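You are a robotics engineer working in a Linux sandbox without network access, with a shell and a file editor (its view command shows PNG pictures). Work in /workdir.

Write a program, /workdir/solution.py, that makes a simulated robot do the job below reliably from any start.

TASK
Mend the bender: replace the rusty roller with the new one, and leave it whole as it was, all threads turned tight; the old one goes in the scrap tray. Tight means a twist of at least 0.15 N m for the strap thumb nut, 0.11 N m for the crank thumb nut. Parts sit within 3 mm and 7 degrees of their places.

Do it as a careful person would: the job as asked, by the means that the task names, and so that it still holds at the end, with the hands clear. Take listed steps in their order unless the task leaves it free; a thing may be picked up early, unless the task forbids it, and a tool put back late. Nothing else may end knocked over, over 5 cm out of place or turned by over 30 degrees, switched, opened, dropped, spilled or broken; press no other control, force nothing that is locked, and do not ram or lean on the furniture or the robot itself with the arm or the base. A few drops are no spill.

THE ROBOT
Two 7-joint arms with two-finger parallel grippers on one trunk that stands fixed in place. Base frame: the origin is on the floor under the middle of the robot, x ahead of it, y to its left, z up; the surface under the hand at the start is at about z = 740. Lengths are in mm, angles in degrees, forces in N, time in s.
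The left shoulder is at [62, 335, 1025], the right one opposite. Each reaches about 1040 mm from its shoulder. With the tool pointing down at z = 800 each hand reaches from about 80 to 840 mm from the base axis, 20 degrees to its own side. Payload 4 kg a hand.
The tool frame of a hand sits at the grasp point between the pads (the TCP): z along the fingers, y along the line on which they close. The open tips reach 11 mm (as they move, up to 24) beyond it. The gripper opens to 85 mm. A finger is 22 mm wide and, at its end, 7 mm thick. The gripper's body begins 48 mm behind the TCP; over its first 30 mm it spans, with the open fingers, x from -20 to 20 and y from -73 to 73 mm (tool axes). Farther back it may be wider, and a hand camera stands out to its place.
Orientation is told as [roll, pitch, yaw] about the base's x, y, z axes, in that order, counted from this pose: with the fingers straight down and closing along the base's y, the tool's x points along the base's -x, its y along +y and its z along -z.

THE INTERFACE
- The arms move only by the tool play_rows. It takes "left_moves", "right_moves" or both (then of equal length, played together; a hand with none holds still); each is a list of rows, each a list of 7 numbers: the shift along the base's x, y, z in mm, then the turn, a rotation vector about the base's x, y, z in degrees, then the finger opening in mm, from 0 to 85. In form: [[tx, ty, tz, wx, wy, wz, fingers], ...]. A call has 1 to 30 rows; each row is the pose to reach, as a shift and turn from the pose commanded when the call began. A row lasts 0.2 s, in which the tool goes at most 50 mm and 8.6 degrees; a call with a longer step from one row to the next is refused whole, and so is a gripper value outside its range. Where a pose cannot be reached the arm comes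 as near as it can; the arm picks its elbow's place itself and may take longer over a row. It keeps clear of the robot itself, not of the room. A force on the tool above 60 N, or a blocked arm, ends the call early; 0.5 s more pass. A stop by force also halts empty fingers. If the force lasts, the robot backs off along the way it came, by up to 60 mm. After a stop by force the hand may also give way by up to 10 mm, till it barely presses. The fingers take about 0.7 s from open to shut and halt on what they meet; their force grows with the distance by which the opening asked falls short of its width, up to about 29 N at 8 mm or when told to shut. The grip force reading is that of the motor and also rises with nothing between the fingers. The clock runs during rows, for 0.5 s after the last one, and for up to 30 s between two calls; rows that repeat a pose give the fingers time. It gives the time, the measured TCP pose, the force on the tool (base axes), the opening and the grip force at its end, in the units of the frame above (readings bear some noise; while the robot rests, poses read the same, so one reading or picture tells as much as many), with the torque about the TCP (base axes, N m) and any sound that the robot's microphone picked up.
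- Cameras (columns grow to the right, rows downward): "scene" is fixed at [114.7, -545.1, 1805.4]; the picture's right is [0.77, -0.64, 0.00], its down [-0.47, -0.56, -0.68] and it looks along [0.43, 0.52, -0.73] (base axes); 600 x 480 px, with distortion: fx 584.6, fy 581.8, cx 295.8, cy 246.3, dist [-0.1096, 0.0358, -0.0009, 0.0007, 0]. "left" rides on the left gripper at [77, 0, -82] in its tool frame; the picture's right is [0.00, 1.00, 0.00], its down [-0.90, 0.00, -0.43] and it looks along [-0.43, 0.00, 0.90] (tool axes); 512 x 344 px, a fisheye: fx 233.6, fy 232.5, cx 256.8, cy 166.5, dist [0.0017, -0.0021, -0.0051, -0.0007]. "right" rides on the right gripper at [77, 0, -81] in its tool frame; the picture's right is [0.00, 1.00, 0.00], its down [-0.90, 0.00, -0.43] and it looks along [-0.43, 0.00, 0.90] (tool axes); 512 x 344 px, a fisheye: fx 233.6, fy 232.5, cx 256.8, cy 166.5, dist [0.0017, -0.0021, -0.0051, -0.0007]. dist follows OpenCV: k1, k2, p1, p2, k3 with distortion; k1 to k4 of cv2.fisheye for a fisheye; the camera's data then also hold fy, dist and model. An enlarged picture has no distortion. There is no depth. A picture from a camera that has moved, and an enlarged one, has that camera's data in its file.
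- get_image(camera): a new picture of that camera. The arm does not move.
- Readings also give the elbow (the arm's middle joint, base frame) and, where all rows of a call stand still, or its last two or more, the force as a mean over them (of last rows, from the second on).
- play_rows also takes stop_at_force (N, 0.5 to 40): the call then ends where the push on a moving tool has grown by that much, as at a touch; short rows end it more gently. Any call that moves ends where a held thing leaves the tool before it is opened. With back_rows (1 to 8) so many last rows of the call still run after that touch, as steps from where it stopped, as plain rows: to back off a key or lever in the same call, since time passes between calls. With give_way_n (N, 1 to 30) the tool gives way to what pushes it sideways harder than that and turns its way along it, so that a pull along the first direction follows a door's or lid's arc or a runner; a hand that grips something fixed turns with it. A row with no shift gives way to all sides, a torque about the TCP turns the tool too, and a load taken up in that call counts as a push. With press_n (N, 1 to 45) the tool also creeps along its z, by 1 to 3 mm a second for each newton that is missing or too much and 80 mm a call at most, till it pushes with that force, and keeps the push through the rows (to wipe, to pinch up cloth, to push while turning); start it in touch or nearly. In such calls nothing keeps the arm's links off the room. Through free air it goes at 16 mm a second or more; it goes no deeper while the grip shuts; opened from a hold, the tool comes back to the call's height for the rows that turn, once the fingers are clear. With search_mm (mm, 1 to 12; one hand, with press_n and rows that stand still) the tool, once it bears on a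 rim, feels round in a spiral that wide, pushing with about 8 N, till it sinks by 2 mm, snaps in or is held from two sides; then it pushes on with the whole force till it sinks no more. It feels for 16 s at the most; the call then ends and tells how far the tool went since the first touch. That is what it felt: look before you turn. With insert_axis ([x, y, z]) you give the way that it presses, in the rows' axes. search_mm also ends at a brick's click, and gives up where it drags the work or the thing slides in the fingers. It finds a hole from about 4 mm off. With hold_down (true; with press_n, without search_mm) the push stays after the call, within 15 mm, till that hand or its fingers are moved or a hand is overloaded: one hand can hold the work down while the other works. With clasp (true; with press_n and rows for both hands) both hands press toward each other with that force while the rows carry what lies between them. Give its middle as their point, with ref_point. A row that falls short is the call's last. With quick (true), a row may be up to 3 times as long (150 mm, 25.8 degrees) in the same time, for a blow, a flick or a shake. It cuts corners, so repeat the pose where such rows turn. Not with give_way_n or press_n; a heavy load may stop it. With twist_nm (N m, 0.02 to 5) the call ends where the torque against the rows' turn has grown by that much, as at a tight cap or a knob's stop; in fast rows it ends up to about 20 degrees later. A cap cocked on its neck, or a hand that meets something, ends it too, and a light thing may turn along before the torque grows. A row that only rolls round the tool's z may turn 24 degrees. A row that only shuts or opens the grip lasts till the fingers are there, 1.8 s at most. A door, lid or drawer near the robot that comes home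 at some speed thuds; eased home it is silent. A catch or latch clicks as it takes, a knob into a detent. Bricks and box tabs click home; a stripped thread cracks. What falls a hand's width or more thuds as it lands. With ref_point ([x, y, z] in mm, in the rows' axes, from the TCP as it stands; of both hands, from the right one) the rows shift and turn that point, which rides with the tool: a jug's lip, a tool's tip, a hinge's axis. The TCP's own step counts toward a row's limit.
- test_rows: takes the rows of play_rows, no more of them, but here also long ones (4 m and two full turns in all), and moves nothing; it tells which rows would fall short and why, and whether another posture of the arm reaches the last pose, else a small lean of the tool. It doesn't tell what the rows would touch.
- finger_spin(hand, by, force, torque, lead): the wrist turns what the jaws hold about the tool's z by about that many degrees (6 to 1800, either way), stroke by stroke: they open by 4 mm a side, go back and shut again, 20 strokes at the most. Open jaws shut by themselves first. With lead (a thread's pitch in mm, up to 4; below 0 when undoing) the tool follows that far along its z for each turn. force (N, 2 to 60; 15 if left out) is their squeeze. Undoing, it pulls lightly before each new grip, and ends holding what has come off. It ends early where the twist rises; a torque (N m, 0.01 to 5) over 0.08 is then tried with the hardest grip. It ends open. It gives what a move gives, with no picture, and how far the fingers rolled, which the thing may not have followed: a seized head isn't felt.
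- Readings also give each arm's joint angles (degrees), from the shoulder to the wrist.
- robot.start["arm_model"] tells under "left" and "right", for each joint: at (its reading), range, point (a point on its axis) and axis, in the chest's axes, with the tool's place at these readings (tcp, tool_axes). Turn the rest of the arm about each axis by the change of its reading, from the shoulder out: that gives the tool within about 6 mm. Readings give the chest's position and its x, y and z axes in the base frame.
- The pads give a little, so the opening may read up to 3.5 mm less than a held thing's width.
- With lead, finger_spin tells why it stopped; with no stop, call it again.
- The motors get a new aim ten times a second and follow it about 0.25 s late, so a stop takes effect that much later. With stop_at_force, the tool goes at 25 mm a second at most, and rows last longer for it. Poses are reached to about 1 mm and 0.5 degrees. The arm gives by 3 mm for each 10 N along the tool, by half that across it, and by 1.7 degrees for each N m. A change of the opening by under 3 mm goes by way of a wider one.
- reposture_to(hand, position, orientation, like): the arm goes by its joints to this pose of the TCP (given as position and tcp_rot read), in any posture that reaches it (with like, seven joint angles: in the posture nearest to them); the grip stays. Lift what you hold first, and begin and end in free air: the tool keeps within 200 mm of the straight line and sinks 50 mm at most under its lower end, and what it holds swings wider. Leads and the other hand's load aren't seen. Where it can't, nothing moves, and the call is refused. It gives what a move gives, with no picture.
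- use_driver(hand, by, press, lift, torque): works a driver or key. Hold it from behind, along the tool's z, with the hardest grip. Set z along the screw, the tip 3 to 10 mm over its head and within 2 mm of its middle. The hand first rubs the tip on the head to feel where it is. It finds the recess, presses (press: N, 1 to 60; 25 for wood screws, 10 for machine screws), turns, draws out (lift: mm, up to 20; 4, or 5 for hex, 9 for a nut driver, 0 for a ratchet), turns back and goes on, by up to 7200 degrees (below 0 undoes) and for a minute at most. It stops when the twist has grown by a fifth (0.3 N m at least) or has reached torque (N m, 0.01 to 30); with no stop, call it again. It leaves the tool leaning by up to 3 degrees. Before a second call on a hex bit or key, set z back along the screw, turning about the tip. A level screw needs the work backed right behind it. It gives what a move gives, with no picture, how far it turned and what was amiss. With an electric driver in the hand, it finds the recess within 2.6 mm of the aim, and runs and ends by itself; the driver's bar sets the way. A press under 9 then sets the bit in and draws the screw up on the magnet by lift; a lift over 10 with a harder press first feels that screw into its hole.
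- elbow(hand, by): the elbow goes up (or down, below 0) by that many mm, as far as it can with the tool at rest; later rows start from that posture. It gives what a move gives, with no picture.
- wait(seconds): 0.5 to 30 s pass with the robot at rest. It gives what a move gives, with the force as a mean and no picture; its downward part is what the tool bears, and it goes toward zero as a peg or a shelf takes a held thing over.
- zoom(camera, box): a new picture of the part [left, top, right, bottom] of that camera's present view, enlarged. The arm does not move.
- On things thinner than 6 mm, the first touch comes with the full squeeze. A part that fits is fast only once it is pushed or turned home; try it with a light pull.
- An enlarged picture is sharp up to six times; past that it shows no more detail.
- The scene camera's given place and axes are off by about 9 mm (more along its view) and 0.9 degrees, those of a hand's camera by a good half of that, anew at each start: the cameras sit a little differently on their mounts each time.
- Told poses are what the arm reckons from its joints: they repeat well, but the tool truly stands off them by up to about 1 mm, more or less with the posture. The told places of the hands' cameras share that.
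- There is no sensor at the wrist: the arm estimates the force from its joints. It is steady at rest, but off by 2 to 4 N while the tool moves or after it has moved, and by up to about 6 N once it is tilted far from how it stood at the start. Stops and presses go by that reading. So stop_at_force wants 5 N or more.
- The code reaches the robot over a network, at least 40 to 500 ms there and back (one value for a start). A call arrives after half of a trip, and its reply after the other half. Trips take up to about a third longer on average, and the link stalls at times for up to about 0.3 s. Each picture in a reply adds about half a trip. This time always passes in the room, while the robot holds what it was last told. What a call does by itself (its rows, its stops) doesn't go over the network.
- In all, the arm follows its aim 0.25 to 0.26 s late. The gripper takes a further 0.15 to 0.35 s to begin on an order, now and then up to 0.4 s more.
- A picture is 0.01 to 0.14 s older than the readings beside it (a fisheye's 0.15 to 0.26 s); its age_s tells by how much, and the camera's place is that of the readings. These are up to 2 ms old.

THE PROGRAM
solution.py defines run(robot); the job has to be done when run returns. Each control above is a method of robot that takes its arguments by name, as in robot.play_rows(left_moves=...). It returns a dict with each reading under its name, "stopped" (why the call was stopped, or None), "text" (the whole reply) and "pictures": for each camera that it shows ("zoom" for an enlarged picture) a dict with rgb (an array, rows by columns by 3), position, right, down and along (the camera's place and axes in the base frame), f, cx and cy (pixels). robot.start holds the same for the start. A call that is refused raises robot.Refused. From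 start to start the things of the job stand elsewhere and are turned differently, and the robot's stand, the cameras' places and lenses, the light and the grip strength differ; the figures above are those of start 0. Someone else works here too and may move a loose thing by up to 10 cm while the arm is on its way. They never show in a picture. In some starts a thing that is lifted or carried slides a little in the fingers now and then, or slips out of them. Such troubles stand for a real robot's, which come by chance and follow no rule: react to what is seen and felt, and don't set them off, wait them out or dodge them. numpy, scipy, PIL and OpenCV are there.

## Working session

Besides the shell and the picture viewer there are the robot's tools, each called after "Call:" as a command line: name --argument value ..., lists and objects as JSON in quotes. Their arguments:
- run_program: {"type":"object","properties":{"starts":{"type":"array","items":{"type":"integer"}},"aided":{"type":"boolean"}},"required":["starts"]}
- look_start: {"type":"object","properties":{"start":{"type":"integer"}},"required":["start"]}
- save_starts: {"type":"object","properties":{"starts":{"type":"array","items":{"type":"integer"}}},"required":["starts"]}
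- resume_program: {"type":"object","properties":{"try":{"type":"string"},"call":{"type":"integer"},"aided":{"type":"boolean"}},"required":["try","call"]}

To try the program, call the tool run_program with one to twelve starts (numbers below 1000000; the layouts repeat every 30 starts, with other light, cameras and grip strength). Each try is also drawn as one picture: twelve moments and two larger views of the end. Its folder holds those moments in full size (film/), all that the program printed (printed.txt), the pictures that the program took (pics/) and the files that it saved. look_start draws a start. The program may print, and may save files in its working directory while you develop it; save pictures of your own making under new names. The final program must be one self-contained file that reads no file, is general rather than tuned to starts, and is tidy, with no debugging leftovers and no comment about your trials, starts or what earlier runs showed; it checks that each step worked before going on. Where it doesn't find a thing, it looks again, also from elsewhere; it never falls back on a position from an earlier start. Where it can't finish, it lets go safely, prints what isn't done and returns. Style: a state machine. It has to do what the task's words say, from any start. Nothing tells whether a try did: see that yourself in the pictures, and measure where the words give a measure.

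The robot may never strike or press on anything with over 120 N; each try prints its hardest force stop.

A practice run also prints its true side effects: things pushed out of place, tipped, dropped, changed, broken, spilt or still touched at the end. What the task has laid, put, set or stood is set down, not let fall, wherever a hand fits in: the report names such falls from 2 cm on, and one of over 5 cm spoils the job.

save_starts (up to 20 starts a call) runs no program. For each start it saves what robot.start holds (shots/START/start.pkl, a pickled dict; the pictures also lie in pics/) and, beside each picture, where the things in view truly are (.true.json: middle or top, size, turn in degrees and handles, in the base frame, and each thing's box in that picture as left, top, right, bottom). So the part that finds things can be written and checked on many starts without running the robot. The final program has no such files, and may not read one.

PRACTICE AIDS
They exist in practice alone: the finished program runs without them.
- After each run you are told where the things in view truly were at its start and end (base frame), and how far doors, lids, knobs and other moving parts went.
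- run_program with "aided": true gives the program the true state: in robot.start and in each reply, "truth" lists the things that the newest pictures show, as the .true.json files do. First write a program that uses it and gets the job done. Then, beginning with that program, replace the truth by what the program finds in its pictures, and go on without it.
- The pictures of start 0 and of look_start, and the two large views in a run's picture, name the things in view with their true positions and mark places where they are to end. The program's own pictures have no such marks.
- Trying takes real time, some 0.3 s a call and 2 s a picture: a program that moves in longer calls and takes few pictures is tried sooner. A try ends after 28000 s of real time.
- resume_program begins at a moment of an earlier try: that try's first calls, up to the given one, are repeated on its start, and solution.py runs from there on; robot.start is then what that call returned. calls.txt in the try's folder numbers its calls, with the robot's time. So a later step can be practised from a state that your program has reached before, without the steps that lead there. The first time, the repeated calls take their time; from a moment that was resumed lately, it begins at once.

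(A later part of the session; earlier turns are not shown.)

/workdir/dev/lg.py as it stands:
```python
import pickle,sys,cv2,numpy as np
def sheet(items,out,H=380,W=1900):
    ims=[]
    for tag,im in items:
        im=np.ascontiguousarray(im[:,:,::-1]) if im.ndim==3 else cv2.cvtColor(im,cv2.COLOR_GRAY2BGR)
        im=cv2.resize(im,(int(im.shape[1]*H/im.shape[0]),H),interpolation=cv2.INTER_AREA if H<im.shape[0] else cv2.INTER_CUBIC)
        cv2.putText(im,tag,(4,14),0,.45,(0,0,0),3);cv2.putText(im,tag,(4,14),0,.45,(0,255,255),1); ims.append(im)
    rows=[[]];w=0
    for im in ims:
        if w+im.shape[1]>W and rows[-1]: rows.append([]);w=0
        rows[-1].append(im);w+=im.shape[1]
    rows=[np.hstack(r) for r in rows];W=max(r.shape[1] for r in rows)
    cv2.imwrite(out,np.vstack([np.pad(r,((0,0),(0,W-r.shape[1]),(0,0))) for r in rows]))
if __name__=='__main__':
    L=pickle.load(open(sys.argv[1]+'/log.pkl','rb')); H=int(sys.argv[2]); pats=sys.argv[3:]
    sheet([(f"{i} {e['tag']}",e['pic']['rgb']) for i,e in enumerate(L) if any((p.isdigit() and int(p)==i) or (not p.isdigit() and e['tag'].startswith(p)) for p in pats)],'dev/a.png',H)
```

```bash
cd /workdir && cat src/f_job.py
```

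```text
# ---------------------------------------------------------------- the job

STROKE = TWIST[1] - TWIST[0]
PATIENCE = 7        # mishaps with one thing after which the job is given up


class Job:
    """The state machine: each state is a method that gives the next one, or None at the end."""

    def __init__(self, robot):
        self.robot, self.arm = robot, Arm(robot)
        self.scene = Scene(self.arm)
        self.part = self.scene.bender

    # ---- finding the work

    def begin(self):
        park_right_arm(self.robot)
        return self.find_bender

    def find_bender(self):
        scene = self.scene
        spots = grid(np.arange(300, 800, 8), np.arange(-150, 450, 8), [BENCH])
        for x, y in ((500, 180), (600, 100), (420, 250), (480, -50))[scene.bender.mishaps % 4:]:
            scene.look_from(x, y)
            for mark, pose in likely_poses(scene.overview, FRAME, spots)[:1]:
                if mark > 0.12:
                    scene.set_bender(pose)
                    return self.calibrate
        raise Trouble("the bender is not to be seen")

    def calibrate(self):
        """Sees the bender from four sides, which gives both its place and the camera's place on the hand."""
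        scene, arm, views = self.scene, self.arm, []
        for twist, aside, height in ((-40, 60, 200), (-40, 0, 170), (140, 0, 170), (140, 60, 200)):
            scene.travel(arm.facing(raised(scene.bender.pose, height), twist) @ shift(aside))
            views.append(scene.view(scene.bender, scene.bender.pose, 0))
        marks = [scene.bender] + [part for part in scene.upper if part is not scene.crank]
        motions, rows, shifts = level_motions(21, 1.5), [0.15 * np.eye(3, 5)], [np.zeros(3)]
        for view in views:
            rating = sum(rate_poses(view, t.shape.solids, t.pose, motions, 2.0, scene.others(t)) for t in marks)
            ray = raised(scene.bender.pose, 70)[:3, 3] - view.eye
            across = np.eye(3) - np.outer(ray, ray) / (ray @ ray)
            rows.append(across @ np.c_[-view.pose[:3, :3], np.eye(3, 2)])
            shifts.append(across @ motions[rating.argmax(), :3])
        rough = np.linalg.lstsq(np.vstack(rows), np.concatenate(shifts), rcond=None)[0]
        mount, bender = arm.mount @ shift(*rough[:3]), shift(*rough[3:]) @ scene.bender.pose

        def place(q):
            scene.set_bender(bender @ shift(*q[6:8]) @ turn("z", q[8]))
            for view in views:
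                view.pose = view.hand @ mount @ small_motion(q)
            return [(view, t.shape.solids, t.pose, scene.others(t) + view.in_hand) for view in views for t in marks]

        q, met = fit_edges(place, [8, 8, 8, 1, 1, 1, 10, 10, 5], (4, 3) + FINE)
        place(q)
        if met < GOOD_FIT - 0.1:
            raise Trouble("the bender could not be made out")
        arm.mount = mount @ small_motion(q)
        pose, met = scene.refine(scene.crank, scene.crank.pose, views[-1:], 1.5)
        if met > GOOD_FIT:
            scene.crank.seat = shift(z=scene.crank.seat[2, 3]) @ turn("z", yaw_of(pose) - yaw_of(scene.bender.pose))
        scene.bender.checked = True
        return self.survey

    def survey(self):
        """Makes sure where the loose things are."""
        scene = self.scene
        scene.look_from(*(scene.bender.pose[:2, 3] + LOOKOUTS[0]))
        for thing in [t for t in scene.things[1:] if t.doubted or (t.where == LOOSE and not scene.seems_there(t))]:
            self.part = thing
            if not (scene.is_unmoved(thing) or scene.search(thing)):
                thing.mishaps += 2
                raise Trouble(f"the {thing.name} is not to be seen")
            thing.doubted = False
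        return self.plan

    def due(self):
        """The part to work on: down to the rusty roller, then up from the new one; None when all is done."""
        scene = self.scene
        if scene.old.where == ON_BENDER:
            return next(p for p in (*scene.upper[::-1], scene.old) if p.where in (ON_BENDER, JAMMED))
        return next((p for p in scene.parts if not p.checked), None)

    def plan(self):
        """Chooses the next step; a part that has fallen over or on the bender is put right first."""
        scene = self.scene
        if any(thing.mishaps >= PATIENCE or thing.takes >= 2 * PATIENCE for thing in scene.things):
            return self.give_up
        due = self.due()
        astray = [p for p in scene.parts[1:] if scene.is_astray(p) and (any(scene.holds(p)) or due.mishaps > 1)]
        self.part = part = astray[0] if astray else due
        if part is None:
            self.part = scene.crank
            return self.check_crank
        if part is scene.old and part.mishaps > 1 and scene.over_tray(part.pose):
            return self.check_scrap
        if part.where == ON_BENDER and scene.old.where != ON_BENDER:
            return self.tighten if part.pitch else self.check_seat
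        return self.unscrew if part.pitch and part.where != LOOSE else self.take

    # ---- taking and setting down

    def destination(self, grip):
        """The state that brings the part, held in grip, to its end or nearer to it, and how awkward that is."""
        scene, part = self.scene, self.part
        if part is scene.old:
            state, effort = self.scrap, scene.scrapping(grip)[0]
        elif scene.old.where != ON_BENDER and part is self.due():
            state, effort = self.put_on, scene.seating(part, grip)[0]
        else:
            state, effort = self.park, math.inf
        if effort < math.inf:
            return state, effort
        rest = righted(part.shape, grip)
        return self.park, 30 + tilt_of(rest) / 2 + tilt_of(rest @ np.linalg.inv(grip)) / 8

    def take(self):
        scene, part, shape = self.scene, self.part, self.part.shape
        part.takes += 1
        if not scene.look_closely(part):
            raise Trouble(f"the {part.name} is not where it was")
        options = [(effort + self.destination(between_pads(shape, np.linalg.inv(hand) @ part.pose))[1], hand)
                   for effort, hand in scene.holds(part)]
        if not options and part.where == LOOSE:
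            return self.drag
        if not options:
            raise Trouble(f"the hand cannot get at the {part.name}")
        hand = min(options, key=lambda entry: entry[0])[1]
        scene.travel(raised(hand, 36), shape.width + PLAY)
        pose, met = scene.refine(part, part.pose, [scene.view(part, part.pose)], 6)
        if met < good_fit(pose) - 0.1 or apart(pose, part.pose) > 3:
            raise Trouble(f"the {part.name} is not where it was")
        self.close_on(hand)
        self.take_up()
        return self.lift

    def drag(self):
        """Draws a part that the fingers cannot get round away from its neighbours."""
        arm, (hand, way) = self.arm, self.scene.dragging(self.part)
        self.scene.travel(raised(hand, 25), 0)
        arm.feel(raised(hand, -8), 5)
        arm.play(arm.path(arm.aim, way @ arm.aim, step=5), press_n=5)
        self.part.pose, self.part.doubted = way @ self.part.pose, True
        arm.go(raised(arm.aim, 30))
        return self.survey

    def close_on(self, hand):
        arm, part = self.arm, self.part
        arm.home_in(raised(hand, 18))
        if arm.feel(hand, 8) and arm.pose[2, 3] > hand[2, 3] + 2.5:
            raise Trouble(f"the fingers met something above the {part.name}")
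        arm.set_fingers(0)
        if abs(arm.width - part.shape.width) > 4.5:
            raise Trouble(f"the fingers missed the {part.name}")

    def take_up(self):
        scene, part = self.scene, self.part
        scene.held, scene.grip = part, between_pads(part.shape, np.linalg.inv(self.arm.pose) @ part.pose)

    def has_load(self):
        return self.arm.width > self.scene.held.shape.width - 5

    def check_load(self):
        if not self.has_load():
            raise Trouble(f"the {self.part.name} slipped out of the fingers")

    def lift(self):
        """Draws the part off its pin, or up from the bench."""
        scene, arm, part = self.scene, self.arm, self.part
        top = arm.aim[2, 3] + (50 if scene.is_astray(part) else 15)
        if scene.over_pin(part, part.pose):
            top = arm.aim[2, 3] + BENCH + part.pin + 8 - part.pose[2, 3]
        for _ in range(4):
            stuck = arm.feel(raised(arm.aim, top - arm.aim[2, 3]), 14)
            self.check_load()
            if not stuck:
                part.where = IN_HAND
                return self.destination(scene.grip)[0]
        self.let_go(part.where)
        raise Trouble(f"the {part.name} is stuck")

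    def let_go(self, where):
        scene, arm = self.scene, self.arm
        part, scene.held = scene.held, None
        part.pose, part.where = arm.pose @ scene.grip, where
        arm.set_fingers(arm.width + 14)

    def set_down(self, hand, where):
        """Lowers the load till it rests, and lets go."""
        arm, scene = self.arm, self.scene
        self.check_load()
        arm.go(raised(hand, 14))
        for force in (5, 8):
            touched = arm.feel(raised(hand, -7), force)
            self.check_load()
            if touched and arm.pose[2, 3] < hand[2, 3] + 9:
                self.let_go(where)
                self.part.pose = hand @ scene.grip
                arm.go(raised(arm.aim, 40))
                return
        raise Trouble(f"the {self.part.name} did not come to rest")

    def park(self):
        """Sets the load down on the bare bench, as near to upright as it can; after mishaps the hand leans less."""
        for share in (1, 0.6, 0)[self.part.mishaps // 4:]:
            effort, hand = self.scene.parking(share * np.array(LEAN))
            if effort < math.inf:
                break
        else:
            raise Trouble(f"there is no room to put the {self.part.name} down")
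        self.scene.travel(raised(hand, 30))
        self.set_down(hand, LOOSE)
        self.part.doubted = tilt_of(self.scene.grip) > 25 or tilt_of(self.part.pose) > 8
        return self.survey

    def scrap(self):
        """Sets the rusty roller down in the tray."""
        scene, tray = self.scene, self.scene.tray
        if not scene.look_closely(tray):
            raise Trouble("the scrap tray is not where it was")
        effort, hand = scene.scrapping(scene.grip)
        if effort == math.inf:
            raise Trouble("the hand cannot get at the scrap tray")
        scene.travel(raised(hand, 55))
        pose, met = scene.refine(tray, tray.pose, [scene.view(tray, tray.pose)], 9)
        if met < GOOD_FIT - 0.1 or apart(pose, tray.pose) > 6:
            raise Trouble("the scrap tray is not where it was")
        self.set_down(hand, IN_TRAY)
        return self.check_scrap

    def check_scrap(self):
        scene, old = self.scene, self.scene.old
        old.checked = ((scene.look_closely(old) or scene.find_near(old, old.pose))
                       and scene.look_closely(scene.tray) and scene.over_tray(old.pose))
        old.where = IN_TRAY if old.checked else LOOSE
        if not old.checked:
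            raise Trouble("the rusty roller is not in the tray")
        return self.survey

    # ---- building up

    def put_on(self):
        """Brings the part over its pin and down on its seat, or a nut to the start of its thread."""
        scene, arm, part = self.scene, self.arm, self.part
        entry = part.pin - part.seat[2, 3] - TURNS * part.pitch
        scene.travel(raised(scene.seating(part, scene.grip)[1], entry + 22))
        self.check_load()
        if not scene.measure_grip():
            raise Trouble(f"the {part.name} lies oddly in the fingers")
        effort, hand = scene.seating(part, scene.grip)
        if effort == math.inf:
            raise Trouble(f"the {part.name} has turned in the fingers")
        arm.go(raised(hand, entry + 18))
        arm.home_in(raised(hand, entry + 5))
        if not self.push_home(hand):
            arm.feel_for_hole()
            self.check_load()
            if part.pitch:
                hand = shift(*(arm.pose[:2, 3] - hand[:2, 3])) @ hand
                arm.go(raised(arm.aim, 18))
                arm.home_in(raised(hand, entry + 5))
            if not self.push_home(hand):
                raise Trouble(f"the {part.name} does not go on")
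        if part.pitch:
            return self.start_thread
        self.let_go(ON_BENDER)
        return self.check_seat

    def push_home(self, hand):
        """Lowers the load straight down, a little harder where it catches; tells whether it came to hand's height."""
        arm = self.arm
        for force in (6, 10):
            arm.feel(raised(arm.aim, hand[2, 3] - 5 - arm.aim[2, 3]), force)
            self.check_load()
            if arm.pose[2, 3] < hand[2, 3] + (1.8 if self.part.pitch else 4):
                return True
        return False

    def check_seat(self):
        """Looks whether the part is down on its seat."""
        scene, arm, part = self.scene, self.arm, self.part
        seat, views = scene.seat(part), []
        for twist in (0, 150, 75):
            scene.travel(arm.facing(raised(seat, 105), twist) @ shift(10), 85)
            views.append(scene.view(part, seat))
            pose, met = scene.refine(part, seat, views, 1.5, rise=16)
            if met > GOOD_FIT - 0.1 and pose[2, 3] < seat[2, 3] + 1.5 + 0.5 * len(views):
                part.pose, part.checked = seat, True
                return self.survey
        if met < GOOD_FIT - 0.1:
            part.where, part.pose = LOOSE, seat
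            raise Trouble(f"the {part.name} is not on the bender")
        part.where, part.pose = JAMMED, pose
        raise Trouble(f"the {part.name} is not down on its seat")

    # ---- threads

    def reach_nut(self, twist):
        hand = self.nut_hand(twist)
        self.scene.travel(raised(hand, 36), self.part.shape.width + PLAY)
        self.close_on(hand)

    def nut_hand(self, twist):
        shape = self.part.shape
        return self.arm.facing(raised(self.part.pose @ shape.contacts[0], TIP - shape.depth), twist)

    def turns_left(self):
        return (self.part.pose[2, 3] - self.scene.seat(self.part)[2, 3]) / self.part.pitch

    def wind(self, turns):
        """Follows the nut's height for so many turns (above 0 undoes); gives by how much it changed."""
        nut, before = self.part, self.turns_left()
        after = np.clip(before + turns, 0, TURNS + 0.3)
        nut.pose = raised(self.scene.seat(nut), after * nut.pitch)
        return (after - before) * nut.pitch

    def comes_up(self):
        """Pulls lightly at what the fingers hold; where that is fast, the hand goes back."""
        arm = self.arm
        aim, height = arm.aim, arm.pose[2, 3]
        for pull, rise in ((6, 1.0), (12, 5.0)):
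            arm.play([raised(aim, pull)])
            if arm.pose[2, 3] < height + rise:
                arm.play([aim])
                return False
        return True

    def unscrew(self):
        arm, nut = self.arm, self.part
        self.reach_nut(TWIST[0])
        for _ in range(14):
            arm.roll(STROKE, self.wind(STROKE / 360), opening=0)
            height = arm.pose[2, 3]
            if self.turns_left() > TURNS - 0.3 and self.comes_up():
                nut.pose = raised(nut.pose, arm.pose[2, 3] - height)
                self.take_up()
                return self.lift
            arm.roll(-STROKE, opening=nut.shape.width + 10)
        raise Trouble(f"the {nut.name} does not come off")

    def start_thread(self):
        """Gives the nut its first stroke, about its own axis, and tries whether the thread has taken."""
        scene, arm, nut = self.scene, self.arm, self.part
        start, lead = arm.aim @ scene.grip, nut.pitch * 240 / 360
        arm.play([moved(start, [0, 0, -(lead + 1) * k, 0, 0, -240 * k]) @ np.linalg.inv(scene.grip)
                  for k in np.linspace(0, 1, 31)[1:]])
        self.check_load()
        if self.comes_up():
            raise Trouble(f"the {nut.name} did not take the thread")
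        self.let_go(ON_BENDER)
        nut.pose = raised(scene.seat(nut), TURNS * nut.pitch - lead)
        return self.tighten

    def twist_borne(self, enough, opening):
        """Turns on at a nut in small steps, over one of its flats at most: gives the twist that it stood against."""
        arm = self.arm
        slack, peak = arm.torque, -math.inf
        arm.set_fingers(0)
        for _ in range(13):
            arm.roll(-4)
            peak = max(peak, arm.torque)
            if peak > slack + enough + 0.1:
                break
        arm.set_fingers(opening)
        return peak - max(slack, arm.torque)

    def tighten(self):
        """Turns the nut down stroke by stroke till it stands against a twist well above the one asked for."""
        arm, nut = self.arm, self.part
        wide, enough, halted = nut.shape.width + 10, nut.tight + 0.15 / (1 + nut.mishaps), False
        self.reach_nut(TWIST[1])
        arm.set_fingers(wide)
        for _ in range(14):
            if (halted or self.turns_left() < 0.01) and self.twist_borne(enough, wide) > enough:
                nut.pose = self.scene.seat(nut)
                return self.check_seat
            angle = arm.twist(arm.aim) - TWIST[0]
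            arm.roll(-angle, self.wind(-angle / 360), opening=0, twist_nm=0.35)
            halted = bool(arm.stopped)
            if halted:
                arm.set_fingers(wide)
                arm.go(self.nut_hand(arm.twist(arm.pose)))
            arm.roll(TWIST[1] - arm.twist(arm.aim), opening=wide)
        raise Trouble(f"the {nut.name} does not come tight")

    # ---- finishing

    def check_crank(self):
        """Looks whether the crank points as it did."""
        scene, crank = self.scene, self.part
        if not scene.look_closely(crank, rise=1):
            raise Trouble("the crank could not be made out")
        return self.inspect if abs(self.crank_error()) < 2.5 else self.turn_crank

    def crank_error(self):
        return wrap(yaw_of(self.part.pose) - yaw_of(self.scene.seat(self.part)))

    def turn_crank(self):
        """Turns the crank back to its place; its nut then has to be tried again."""
        scene, arm, crank = self.scene, self.arm, self.part
        crank.mishaps += 1
        _, hand = min(scene.holds(crank), key=lambda entry: entry[0], default=(0, None))
        if hand is None:
            raise Trouble("the hand cannot get at the crank")
        scene.travel(raised(hand, 36), crank.shape.width + PLAY)
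        self.close_on(hand)
        self.take_up()
        arm.go(scene.seat(crank) @ np.linalg.inv(crank.pose) @ arm.aim)
        self.let_go(ON_BENDER)
        crank.pose, scene.upper[-1].checked = scene.seat(crank), False
        arm.go(raised(arm.aim, 40))
        return self.plan

    def inspect(self):
        scene, self.part = self.scene, self.scene.old
        self.check_scrap()
        scene.look_from(*(scene.bender.pose[:2, 3] + LOOKOUTS[0]))
        print("The bender is mended.")
        return None

    # ---- mishaps

    def recover(self, trouble):
        print(f"Mishap: {trouble}.")
        self.part.mishaps += 1
        self.part.doubted = True
        self.scene.failures.append(self.arm.aim)
        return self.give_up if self.part.mishaps > PATIENCE + 2 else self.get_clear

    def get_clear(self):
        """Lifts the hand from whatever it was at, and chooses how to go on."""
        scene, arm = self.scene, self.arm
        arm.aim = arm.pose
        if scene.held and not self.has_load():
            self.let_go(LOOSE)
            if not scene.over_pin(self.part, self.part.pose):
                self.part.pose = raised(self.part.pose, BENCH - self.part.pose[2, 3])
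        if not scene.held:
            arm.set_fingers(min(85, arm.width + 14))
        arm.feel(raised(arm.aim, np.clip(BENCH + 190 - arm.pose[2, 3], 0, 110)), 20)
        if scene.held:
            return self.park
        if self.part.mishaps >= PATIENCE:
            return self.give_up
        return self.survey if scene.bender.checked else self.find_bender

    def give_up(self):
        """Sets down what the hand holds, takes the hand away and tells what is left."""
        scene, arm = self.scene, self.arm
        try:
            arm.aim = arm.pose
            for force in (6, 12) * bool(scene.held):
                arm.feel(raised(arm.aim, BENCH + TIP - arm.pose[2, 3]), force)
            arm.set_fingers(min(85, arm.width + 14))
            arm.feel(raised(arm.aim, BENCH + 260 - arm.pose[2, 3]), 20)
        except (Trouble, self.robot.Refused) as trouble:
            print(f"Mishap: {trouble}.")
        left = [p.name for p in scene.parts if not p.checked or p.mishaps >= PATIENCE]
        print(f"Not done: {', '.join(left)}.")
        return None


def run(robot):
    job = Job(robot)
    state = job.begin
    while state:
        try:
            state = state()
        except (Trouble, robot.Refused) as trouble:
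            state = job.recover(trouble)
```

```bash
cd /workdir && cat dev/hooks.py dev/x3.py dev/rep.sh dev/rep2.sh; ls runs/026_start21 | head -20
```

```text
# ======== dev hooks
import pickle, time, traceback, builtins
LOG = []; CUR = {'truth': [], 't': 0, 'job': None, 'calls': 0, 'elbow': (0, '')}
_LOGF = open('log.txt', 'w')
def print(*a):
    builtins.print(*a, file=_LOGF); _LOGF.flush()
    if str(a[0]).startswith(('END', 'Trace', 'Not done')): builtins.print(*a)
NAMES = {'crank': 'bender crank', 'left strap thumb nut': 'strap thumb nut', 'right strap thumb nut': 'strap thumb nut', 'bender': 'guide roller'}
def R1(v, n=1): return str(np.round(np.asarray(v, float), n).tolist()).replace(' ', '')
class Proxy:
    def __init__(s, r): s.r = r; s.start = r.start; s.Refused = r.Refused
    def __getattr__(s, n):
        f = getattr(s.r, n)
        def g(**k):
            o = f(**k); CUR['calls'] += 1
            if 't' in o: CUR['t'] = o['t']; CUR['o'] = {a: b for a, b in o.items() if a.startswith('left')}
            if 'left_elbow' in o: CUR['elbow'] = max(CUR['elbow'], (o['left_elbow'][1], f"c{CUR['calls']}"))
            if o.get('truth') and n in ('zoom', 'get_image'): CUR['truth'] = o['truth']
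            if n in ('zoom', 'get_image'):
                p = dict(list(o['pictures'].values())[0]); p['rgb'] = cv2.imencode('.png', p['rgb'])[1]
                j = CUR['job']
                LOG.append(dict(pic=p, hand=j.arm.pose, mount=j.arm.mount, width=j.arm.width, truth=o.get('truth'), state=CUR.get('state'), part=j.part and j.part.name, t=CUR['t'], call=CUR['calls'], grip=j.scene.grip, held=j.scene.held and j.scene.held.name, poses={t.name: t.pose for t in j.scene.things}))
            extra = [l for l in o['text'].split('\n') if l and not l.startswith(('left', 'right', 'chest', 't:', 'stops so'))] if 't' in o else []
            extra = [l for l in extra if not l.startswith('hardest press') and not ('stop_at_force' in k and 'as much as was asked' in l) and 'torque grew' not in l]
            if extra: print('      !', CUR['calls'], n, '; '.join(extra)[:200], 'at', o.get('left_position'))
            return o
        return g
def verr(thing, pose):
    ts = [t for t in CUR['truth'] if t['name'] == NAMES.get(thing.name, thing.name) and 'centre' in t]
    if not ts or thing.name == 'bender': return ''
    p = apply(pose, thing.shape.points); c = apply(pose, (thing.shape.points.min(0) + thing.shape.points.max(0)) / 2)
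    if thing.name == 'crank': c = apply(pose, (29.5, 0, 20))
    t = min(ts, key=lambda t: np.linalg.norm(c - t['centre']))
    y = f" dyaw {wrap(yaw_of(pose) - t['yaw'], thing.shape.period):.1f}" if thing.shape.period else ''
    return f"err {R1(c - t['centre'])}{y} tilt {t['tilt']}"
def hook(cls, name):
    def deco(f):
        orig = getattr(cls, name)
        def g(self, *a, **k): return f(orig, self, *a, **k)
        g.__name__ = name; setattr(cls, name, g)
    return deco
@hook(Scene, 'refine')
def _(orig, s, thing, guess, view, half, rise=0, **k):
    pose, met = orig(s, thing, guess, view, half, rise, **k); LOG[-1].update(fit=(thing.name, guess, pose, met))
    print(f'    see#{len(LOG)-1} {thing.name} met {met:.2f} at {R1(pose[:3,3])} yaw {yaw_of(pose):.1f} tilt {tilt_of(pose):.0f}', verr(thing, pose)); return pose, met
@hook(Scene, 'measure_grip')
def _(orig, s):
    g = s.grip; ok = orig(s); LOG[-1].update(fit=(s.held.name, s.arm.pose @ g, s.arm.pose @ s.grip, ok))
    print(f'    hand#{len(LOG)-1} {s.held.name} ok {ok} slid {R1(row(g, s.grip, 0)[:6])} yaw {yaw_of(s.arm.pose):.0f}', verr(s.held, s.arm.pose @ s.grip)); return ok
@hook(Scene, 'best_pose')
def _(orig, s, thing, views, rests, spots):
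    pose, met = orig(s, thing, views, rests, spots)
    for e in LOG[-len(views):]: e.update(fit=(thing.name, pose, pose, met))
    print(f'    make#{len(LOG)-1} x{len(views)} {thing.name} met {met:.2f} at {R1(pose[:3,3])} tilt {tilt_of(pose):.0f}', verr(thing, pose)); return pose, met
@hook(Job, 'close_on')
def _(orig, s, hand):
    try: orig(s, hand)
    finally:
        if tilt_of(hand) > 5 or tilt_of(s.part.pose) > 8: print(f'    grip lean {math.degrees(math.atan2(-hand[2, 0], hand[2, 2])):.0f} width {s.arm.width} off {R1(row(hand, s.arm.pose, 0)[:6])} wj {R1(s.arm.posture(hand), 0)} j {R1(CUR["o"]["left_joint angles"], 0)} e {CUR["o"]["left_elbow"][1]}')
@hook(Job, 'set_down')
def _(orig, s, hand, where):
    if tilt_of(hand) > 5 or tilt_of(s.scene.grip) > 8: print(f'    down lean {math.degrees(math.atan2(-hand[2, 0], hand[2, 2])):.0f} rest {tilt_of(hand @ s.scene.grip):.0f} off {R1(row(raised(hand, 30), s.arm.pose, 0)[:6])} wj {R1(s.arm.posture(hand), 0)} j {R1(CUR["o"]["left_joint angles"], 0)} e {CUR["o"]["left_elbow"][1]}')
    orig(s, hand, where)
@hook(Scene, 'search')
def _(orig, s, thing):
    print('    search', thing.name); return orig(s, thing)
@hook(Job, 'push_home')
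def _(orig, s, hand):
    ok = orig(s, hand); print(f'    push {ok} off {R1(s.arm.pose[:3,3] - hand[:3,3])} F {CUR["o"]["left_ft_force"]}'); return ok
@hook(Job, 'twist_borne')
def _(orig, s, *a):
    v = orig(s, *a); print(f'    twist {v:.2f} left {s.turns_left():.2f}')
    if s.part.name == 'crank thumb nut': peek(s, 'after test')
    return v
def peek(job, label):
    if not job.robot.start.get('truth'): return
    o = job.robot.r.get_image(camera='left'); CUR['calls'] += 1
    print('    peek', label, [(t['name'][:8], t['yaw'], t['tilt'], t['centre'][2]) for t in o['truth'] if 'crank' in t['name']])
@hook(Job, 'wind')
def _(orig, s, turns):
    if turns < 0 and s.part.name == 'crank thumb nut' and (s.turns_left() < 1.5 or s.turns_left() > 5): peek(s, f'left {s.turns_left():.2f}')
    return orig(s, turns)
@hook(Job, 'comes_up')
def _(orig, s):
    z = s.arm.pose[2, 3]; play = s.arm.play; got = []
    def spy(*a, **k):
        play(*a, **k); got.append((round(s.arm.pose[2, 3] - z, 1), CUR['o']['left_ft_force'][2]))
    s.arm.play = spy
    try: ok = orig(s)
    finally: del s.arm.play
    print(f'    pull {ok} rise/F {got[0][0]} {got[0][1]}'); return ok
@hook(Arm, 'feel_for_hole')
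def _(orig, s):
    a = s.pose; orig(s); print('    spiral', R1(s.pose[:3, 3] - a[:3, 3]))
_likely = likely_poses
def likely_poses(view, shape, spots, *a, **k):
    f = _likely(view, shape, spots, *a, **k); print(f'    likely#{len(LOG)-1}', [(round(float(m), 2), R1(p[:3, 3], 0), round(tilt_of(p))) for m, p in f[:3]]); return f
def make_job(robot): job = Job(robot); return job, job.begin
def run(robot):
    robot = Proxy(robot); job, state = make_job(robot); CUR['job'] = job; mishaps = 0
    try:
        while state:
            CUR['state'] = state.__name__
            if state.__name__ != 'plan': print(f"{CUR['t']:.0f}s c{CUR['calls']} {state.__name__} {job.part and job.part.name}")
            try:
                name = state.__name__; state = state()
                if name == 'calibrate': print('    bender', R1(job.scene.bender.pose[:3, 3]), round(yaw_of(job.scene.bender.pose), 2), 'mount', R1(job.arm.mount[:3, 3]), verr(job.scene.upper[-1], job.scene.upper[-1].pose))
            except (Trouble, robot.Refused) as trouble:
                mishaps += 1; state = job.recover(trouble)
    except Exception:
        print(traceback.format_exc())
    finally:
        print('END t', CUR['t'], 'calls', CUR['calls'], 'mishaps', mishaps, 'elbow', CUR.get('elbow'), 'cpu', round(time.process_time()))
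        pickle.dump(LOG, open('log.pkl', 'wb'))
RNG = None; DROPPED = set()
@hook(Scene, 'travel')
def _(orig, s, target, opening=None):
    global RNG
    arm = s.arm; part = s.held
    if RNG is None: RNG = np.random.default_rng(int(abs(arm.robot.start['left_position'][0] * 10)) + SEED)
    key = part and (part.name, s.old.where == ON_BENDER)
    if not part or key in DROPPED or tilt_of(s.grip) > 31: return orig(s, target, opening)
    DROPPED.add(key)
    if RNG.random() > (P_OFF if key[1] or part in (s.old, s.new) else P_ON): return orig(s, target, opening)
    got = []; arm.go = lambda *c, **k: got.extend(c)
    try: orig(s, target, opening)
    except Trouble: pass
    del arm.go
    poses = [arm.aim]
    for c in got[:-1]:
        if not np.allclose(c, poses[-1], atol=1e-3): poses += arm.path(poses[-1], c, 25)
    poses = (poses[1:] + poses[-1:] * 2)[:30]
    d = np.array([apart(p, s.bender.pose) for p in poses]); want = RNG.uniform(*RANGE)
    k = max(0, int(np.argmin(np.abs(d - want))) - 2); w = arm.width + 9; poses = poses[:k + 5]
    arm.send([row(arm.aim, T, 0 if i < k else w) for i, T in enumerate(poses)], poses[-1])
    arm.set_fingers(0)
    print('DROP', part.name, round(want))
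    raise Trouble('dropped on purpose')
SEED, P_OFF, P_ON, RANGE = 1, 0.3, 0.3, (10, 130)
#!/bin/bash
# rep.sh RUN : short report
for d in $(ls -d /workdir/runs/$1_start* | sort -t t -k4 -n); do
  echo "== ${d##*/}: twist $(grep '^    twist' $d/log.txt | awk '{printf "%s ",$2}') | $(grep -c 'turn_crank' $d/log.txt) turns, $(grep -c spiral $d/log.txt) spirals, $(( $(grep -c '    search' $d/log.txt) - 2 )) searches, slid $(grep 'hand#' $d/log.txt | sed 's/.*slid \[\([^]]*\)\].*/\1/' | awk -F, '{m=sqrt($1*$1+$3*$3); if(m>2||$5*$5>4) printf "%.1f/%.0f° ",m,$5}')"
  grep 'Mishap\|Trace\|Error' $d/log.txt | uniq -c | cut -c5-120 | head -${2:-6}
done
#!/bin/bash
for d in $(ls -d /workdir/runs/$1_start* | sort -t t -k4 -n); do
  echo "== ${d##*/} $(grep -h '^END' $d/log.txt | cut -c1-60) $(grep -c 'mended' $d/log.txt) mended"
  grep 'DROP\|Mishap\|Trace\|Error\|leant\| drag \|make.*x2.*met 0.[5-9]\|make.*x2.*met 1' $d/log.txt | grep -v 'on purpose\|scrap tray met' | sed 's/ *make#[0-9]* x2/   /; s/ at \[[^]]*\]//; s/thumb //' | uniq -c | cut -c6-110 | head -${2:-22}
done
calls.txt
film
film.png
log.pkl
log.txt
pics
printed.txt
solution.py
```

```bash
cd /workdir && cat runs/026_start21/printed.txt | tail -30; tail -60 runs/026_start21/log.txt | cut -c1-220
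```

```text
Not done: crank.
END t 2098.3 calls 859 mishaps 9 elbow (426.9, 'c380') cpu 373
    make#115 x2 crank met 0.00 at [592.4,138.2,772.0] tilt 0 err [4.9,-21.8,-52.0] dyaw -180.0 tilt 1
    likely#116 [(0.35, '[872.0,423.0,741.0]', 3), (0.0, '[531.0,318.0,741.0]', 3), (0.0, '[543.0,300.0,741.0]', 3)]
    make#117 x1 crank met 0.59 at [842.4,424.3,740.6] tilt 3 err [224.3,233.8,-84.9] dyaw 88.1 tilt 1
    likely#118 [(0.35, '[586.0,126.0,773.0]', 3), (0.34, '[622.0,-72.0,745.0]', 3), (0.3, '[658.0,-75.0,745.0]', 3)]
    make#120 x2 crank met 0.00 at [616.4,131.2,772.0] tilt 0 err [28.9,-28.8,-52.0] dyaw -180.0 tilt 1
    make#122 x2 crank met 0.00 at [639.7,-47.2,744.0] tilt 0 err [52.2,-207.2,-80.0] dyaw -180.0 tilt 1
    likely#123 [(0.36, '[852.0,372.0,741.0]', 3), (0.24, '[908.0,272.0,741.0]', 3), (0.09, '[853.0,448.0,741.0]', 3)]
    make#124 x1 crank met 0.61 at [873.9,223.5,751.9] tilt 88 err [274.5,94.5,-91.4] dyaw -85.5 tilt 1
1720s c736 take crank
    see#125 crank met 0.38 at [875.2,228.7,751.9] yaw 105.5 tilt 88 err [269.5,102.5,-91.4] dyaw -74.5 tilt 1
Mishap: the crank is not where it was.
1725s c738 get_clear crank
1729s c740 survey crank
    search crank
    make#126 x1 crank met 0.63 at [566.5,154.3,772.6] tilt 3 err [-20.0,-5.3,-52.9] dyaw -179.3 tilt 1
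    make#128 x2 crank met 0.00 at [596.8,154.7,772.0] tilt 0 err [9.3,-5.3,-52.0] dyaw -180.0 tilt 1
    make#129 x1 crank met 0.55 at [892.5,219.6,740.6] tilt 3 err [270.6,89.7,-84.9] dyaw -80.8 tilt 1
    make#129 x1 crank met 0.64 at [675.4,202.9,783.9] tilt 88 err [37.5,14.0,-59.4] dyaw 88.2 tilt 1
    make#131 x2 crank met 0.00 at [656.0,174.1,772.0] tilt 0 err [68.5,14.1,-52.0] dyaw -180.0 tilt 1
    likely#132 [(0.35, '[662.0,-79.0,745.0]', 3), (0.33, '[613.0,-72.0,745.0]', 3), (0.24, '[693.0,-73.0,745.0]', 3)]
    make#134 x2 crank met 0.00 at [662.0,-49.1,744.0] tilt 0 err [74.5,-209.1,-80.0] dyaw -180.0 tilt 1
    make#136 x2 crank met 0.00 at [608.5,-42.4,744.0] tilt 0 err [21.0,-202.4,-80.0] dyaw -180.0 tilt 1
    make#138 x2 crank met 0.00 at [705.3,-44.8,744.0] tilt 0 err [117.8,-204.8,-80.0] dyaw -180.0 tilt 1
    likely#139 [(0.62, '[633.0,124.0,773.0]', 3), (0.5, '[652.0,-85.0,745.0]', 3), (0.49, '[617.0,144.0,773.0]', 3)]
    make#141 x2 crank met 0.00 at [603.2,125.4,772.0] tilt 0 err [15.7,-34.6,-52.0] dyaw -180.0 tilt 1
    make#143 x2 crank met 0.47 at [674.3,163.0,783.9] tilt 88 err [37.0,-26.3,-59.4] dyaw 89.4 tilt 1
    likely#144 [(0.34, '[874.0,423.0,741.0]', 3), (0.29, '[896.0,285.0,741.0]', 3), (0.0, '[540.0,309.0,741.0]', 3)]
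    make#145 x1 crank met 0.52 at [836.5,353.4,740.6] tilt 3 err [222.0,223.8,-84.9] dyaw -94.7 tilt 1
    make#146 x1 crank met 0.51 at [891.4,286.2,740.6] tilt 3 err [270.5,95.9,-84.9] dyaw 82.6 tilt 1
    likely#147 [(0.46, '[650.0,139.0,773.0]', 3), (0.46, '[680.0,-76.0,745.0]', 3), (0.41, '[586.0,126.0,773.0]', 3)]
    make#149 x2 crank met 0.54 at [612.3,130.1,772.6] tilt 3 err [24.8,-22.2,-52.9] dyaw -165.3 tilt 1
    likely#150 [(0.4, '[852.0,374.0,741.0]', 3), (0.29, '[621.0,-67.0,745.0]', 3), (0.24, '[900.0,256.0,741.0]', 3)]
    make#152 x2 crank met 0.00 at [847.5,403.6,740.0] tilt 0 err [260.0,243.6,-84.0] dyaw -180.0 tilt 1
    make#154 x2 crank met 0.00 at [651.1,-73.2,744.0] tilt 0 err [63.6,-233.2,-80.0] dyaw -180.0 tilt 1
    make#155 x1 crank met 0.60 at [882.7,197.9,751.3] tilt 92 err [243.0,65.4,-94.4] dyaw -82.9 tilt 1
2006s c823 take crank
    see#156 crank met 0.36 at [897.5,185.8,751.3] yaw 94.1 tilt 92 err [259.4,54.5,-94.4] dyaw -85.9 tilt 1
Mishap: the crank is not where it was.
2012s c825 get_clear crank
2017s c827 survey crank
    search crank
    make#157 x1 crank met 0.66 at [566.2,154.7,772.6] tilt 3 err [-20.3,-5.0,-52.9] dyaw -179.5 tilt 1
    make#159 x2 crank met 0.00 at [596.6,155.0,772.0] tilt 0 err [9.1,-5.0,-52.0] dyaw -180.0 tilt 1
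    make#160 x1 crank met 0.53 at [889.2,173.2,751.9] tilt 88 err [249.7,40.9,-91.4] dyaw -85.0 tilt 1
2050s c839 take crank
    see#161 crank met 0.37 at [872.5,164.5,751.9] yaw 88.6 tilt 88 err [236.2,34.5,-91.4] dyaw -91.4 tilt 1
Mishap: the crank is not where it was.
2056s c841 get_clear crank
2060s c843 survey crank
    search crank
    make#162 x1 crank met 0.67 at [615.6,-75.9,740.6] tilt 3 err [28.9,-239.6,-84.9] dyaw 173.2 tilt 1
    make#164 x2 crank met 0.00 at [645.8,-79.5,740.0] tilt 0 err [58.3,-239.5,-84.0] dyaw -180.0 tilt 1
    make#165 x1 crank met 0.61 at [888.3,166.7,752.7] tilt 95 err [249.1,34.5,-93.7] dyaw -84.3 tilt 1
2084s c853 take crank
    see#166 crank met 0.32 at [896.9,173.8,752.7] yaw 92.7 tilt 95 err [259.3,42.8,-93.7] dyaw -87.3 tilt 1
Mishap: the crank is not where it was.
2089s c855 get_clear crank
2094s c857 give_up crank
Not done: crank.
END t 2098.3 calls 859 mishaps 9 elbow (426.9, 'c380') cpu 373
```

```bash
cd /workdir && grep -n "check_crank" runs/026_start21/log.txt | head; n=$(grep -n "check_crank" runs/026_start21/log.txt | head -1 | cut -d: -f1); sed -n "$((n-16)),$((n+14))p" runs/026_start21/log.txt | cut -c1-200; cat dev/ov.py
```

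```text
205:1461s c632 check_crank crank
214:1503s c662 check_crank crank
    see#91 crank thumb nut met 0.94 at [560.8,377.5,740.0] yaw 0.0 tilt 0 err [-0.0,-0.5,0.5] tilt 0
1322s c577 lift crank thumb nut
1323s c578 put_on crank thumb nut
    hand#92 crank thumb nut ok True slid [0.2,0.2,0.0,-0.0,-0.0,-0.0] yaw -17 err [1.0,0.3,0.3] tilt 1
    push True off [0.3,-0.0,-0.1] F [0.6, -0.7, -0.8]
1334s c585 start_thread crank thumb nut
    pull False rise/F 0.0 -5.8
1344s c590 tighten crank thumb nut
    peek left 5.33 [('bender c', -175.0, 5, 842.0), ('crank th', -54.0, 0, 852.0)]
    peek left 1.17 [('bender c', -175.0, 5, 842.0), ('crank th', -111.0, 0, 847.0)]
    peek left 0.47 [('bender c', -176.0, 4, 843.0), ('crank th', -2.0, 0, 846.0)]
    twist 0.68 left 0.00
    peek after test [('bender c', -177.0, 1, 844.0), ('crank th', -175.0, 0, 846.0)]
1446s c624 check_seat crank thumb nut
    see#93 crank thumb nut met 0.98 at [646.3,159.6,838.9] yaw 0.1 tilt 0 err [0.4,-0.4,0.4] tilt 0
1454s c628 survey crank thumb nut
1461s c632 check_crank crank
    see#95 crank met 0.66 at [644.9,161.2,823.2] yaw -174.6 tilt 0 err [-1.5,0.4,-0.8] dyaw 2.4 tilt 1
1465s c634 turn_crank crank
1478s c643 tighten crank thumb nut
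    twist 0.79 left 0.00
    peek after test [('bender c', -180.0, 1, 844.0), ('crank th', -175.0, 0, 846.0)]
1490s c654 check_seat crank thumb nut
    see#96 crank thumb nut met 0.98 at [646.2,159.5,839.0] yaw 0.1 tilt 0 err [0.4,-0.5,0.5] tilt 0
1499s c658 survey crank thumb nut
1503s c662 check_crank crank
    see#98 crank met 0.55 at [645.1,159.6,822.5] yaw -179.8 tilt 0 err [-1.4,-0.5,-1.5] dyaw 0.2 tilt 1
Mishap: the crank could not be made out.
1507s c664 get_clear crank
1509s c666 survey crank
    search crank
import time,pickle,sys
exec(open('/workdir/dev/sol.py').read())
sys.path.insert(0,'/workdir/dev')
from lg import sheet
SH={'crank':CRANK,'top strap':STRAP,'scrap tray':TRAY,'new roller':BRASS_ROLLER,'rusty roller':RUSTY_ROLLER,'crank thumb nut':RED_NUT,'left strap thumb nut':BLACK_NUT,'right strap thumb nut':BLACK_NUT,'bender':FRAME}
def load(run):
    L=pickle.load(open(f'/workdir/runs/{run}/log.pkl','rb'))
    return L
def getview(e,held=True):
    p=dict(e['pic']); p['rgb']=cv2.imdecode(p['rgb'],1); ih=[(finger_boxes(e['width'],1.0),e['hand'])]
    if held and e['held'] and not ('fit' in e and e['fit'][0]==e['held']): ih.append((SH[e['held']].solids,e['hand']@e['grip']))
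    return View(p,e['hand'],e['mount'],ih)
def others(e,name): return [(SH[n].solids,T) for n,T in e['poses'].items() if T is not None and n!=name and n!=e['held']]
def overlay(e,pose=None,name=None,k=3,crop=True,solids=None):
    v=getview(e); im=cv2.resize(v.rgb,None,fx=k,fy=k,interpolation=cv2.INTER_CUBIC)
    if 'fit' not in e and pose is None: return v.rgb
    name=name or e['fit'][0]; T=e['fit'][2] if pose is None else pose
    p,t=outline(solids or SH[name].solids,T,v.eye,1.0,others(e,name)+list(v.in_hand)); u,n=v.normals(apply(T,p),t@T[:3,:3].T)
    sc=v.scale(T[:3,3]); off,w=v.nearest_edges(u,n,0.5*sc); ok=(np.abs(off)<max(.45*sc,1))*w
    for a,o in zip(u,ok): cv2.circle(im,tuple(int(round(x)) for x in np.clip((a+.5)*k-.5,-9,9999)),2,(0,255,0) if o>.5 else (255,0,255),-1)
    if crop:
        a=np.maximum(u.min(0)*k-30,0).astype(int); b=(u.max(0)*k+30).astype(int); im=im[a[1]:b[1],a[0]:b[0]]
    return im
if __name__=='__main__':
    L=load(sys.argv[1]); H=int(sys.argv[2])
    sheet([(i,overlay(L[abs(int(i))],crop=int(i)>0)) for i in sys.argv[3:]],'/workdir/dev/a.png',H)
```

```bash
cd /workdir && grep -h -A1 "check_crank" runs/022_start*/log.txt | grep see | cut -c1-120; python3 dev/ov.py 026_start21 420 95 98
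```

```text
    see#65 crank met 0.71 at [594.4,158.8,823.8] yaw 175.8 tilt 0 
    see#68 crank met 0.92 at [594.5,159.8,824.3] yaw -179.6 tilt 0 
    see#60 crank met 0.74 at [544.7,109.4,822.7] yaw -177.9 tilt 0 
    see#65 crank met 0.92 at [595.3,110.6,823.4] yaw -179.9 tilt 0 
    see#60 crank met 0.79 at [545.0,158.9,824.7] yaw -179.3 tilt 0 
    see#61 crank met 0.89 at [543.9,159.5,823.2] yaw -180.0 tilt 0 
    see#73 crank met 0.65 at [494.5,109.5,821.9] yaw 179.8 tilt 0 
    see#66 crank met 0.93 at [594.8,109.5,824.7] yaw -179.5 tilt 0 
    see#58 crank met 0.91 at [594.8,159.6,823.1] yaw 179.8 tilt 0 
    see#61 crank met 0.79 at [644.6,209.3,822.4] yaw 179.9 tilt 0 
    see#60 crank met 0.63 at [443.9,161.2,821.1] yaw -177.6 tilt 0 
    see#60 crank met 0.75 at [494.6,208.7,824.1] yaw -179.6 tilt 0 
    see#60 crank met 0.83 at [645.1,109.6,822.9] yaw -179.7 tilt 0 
```

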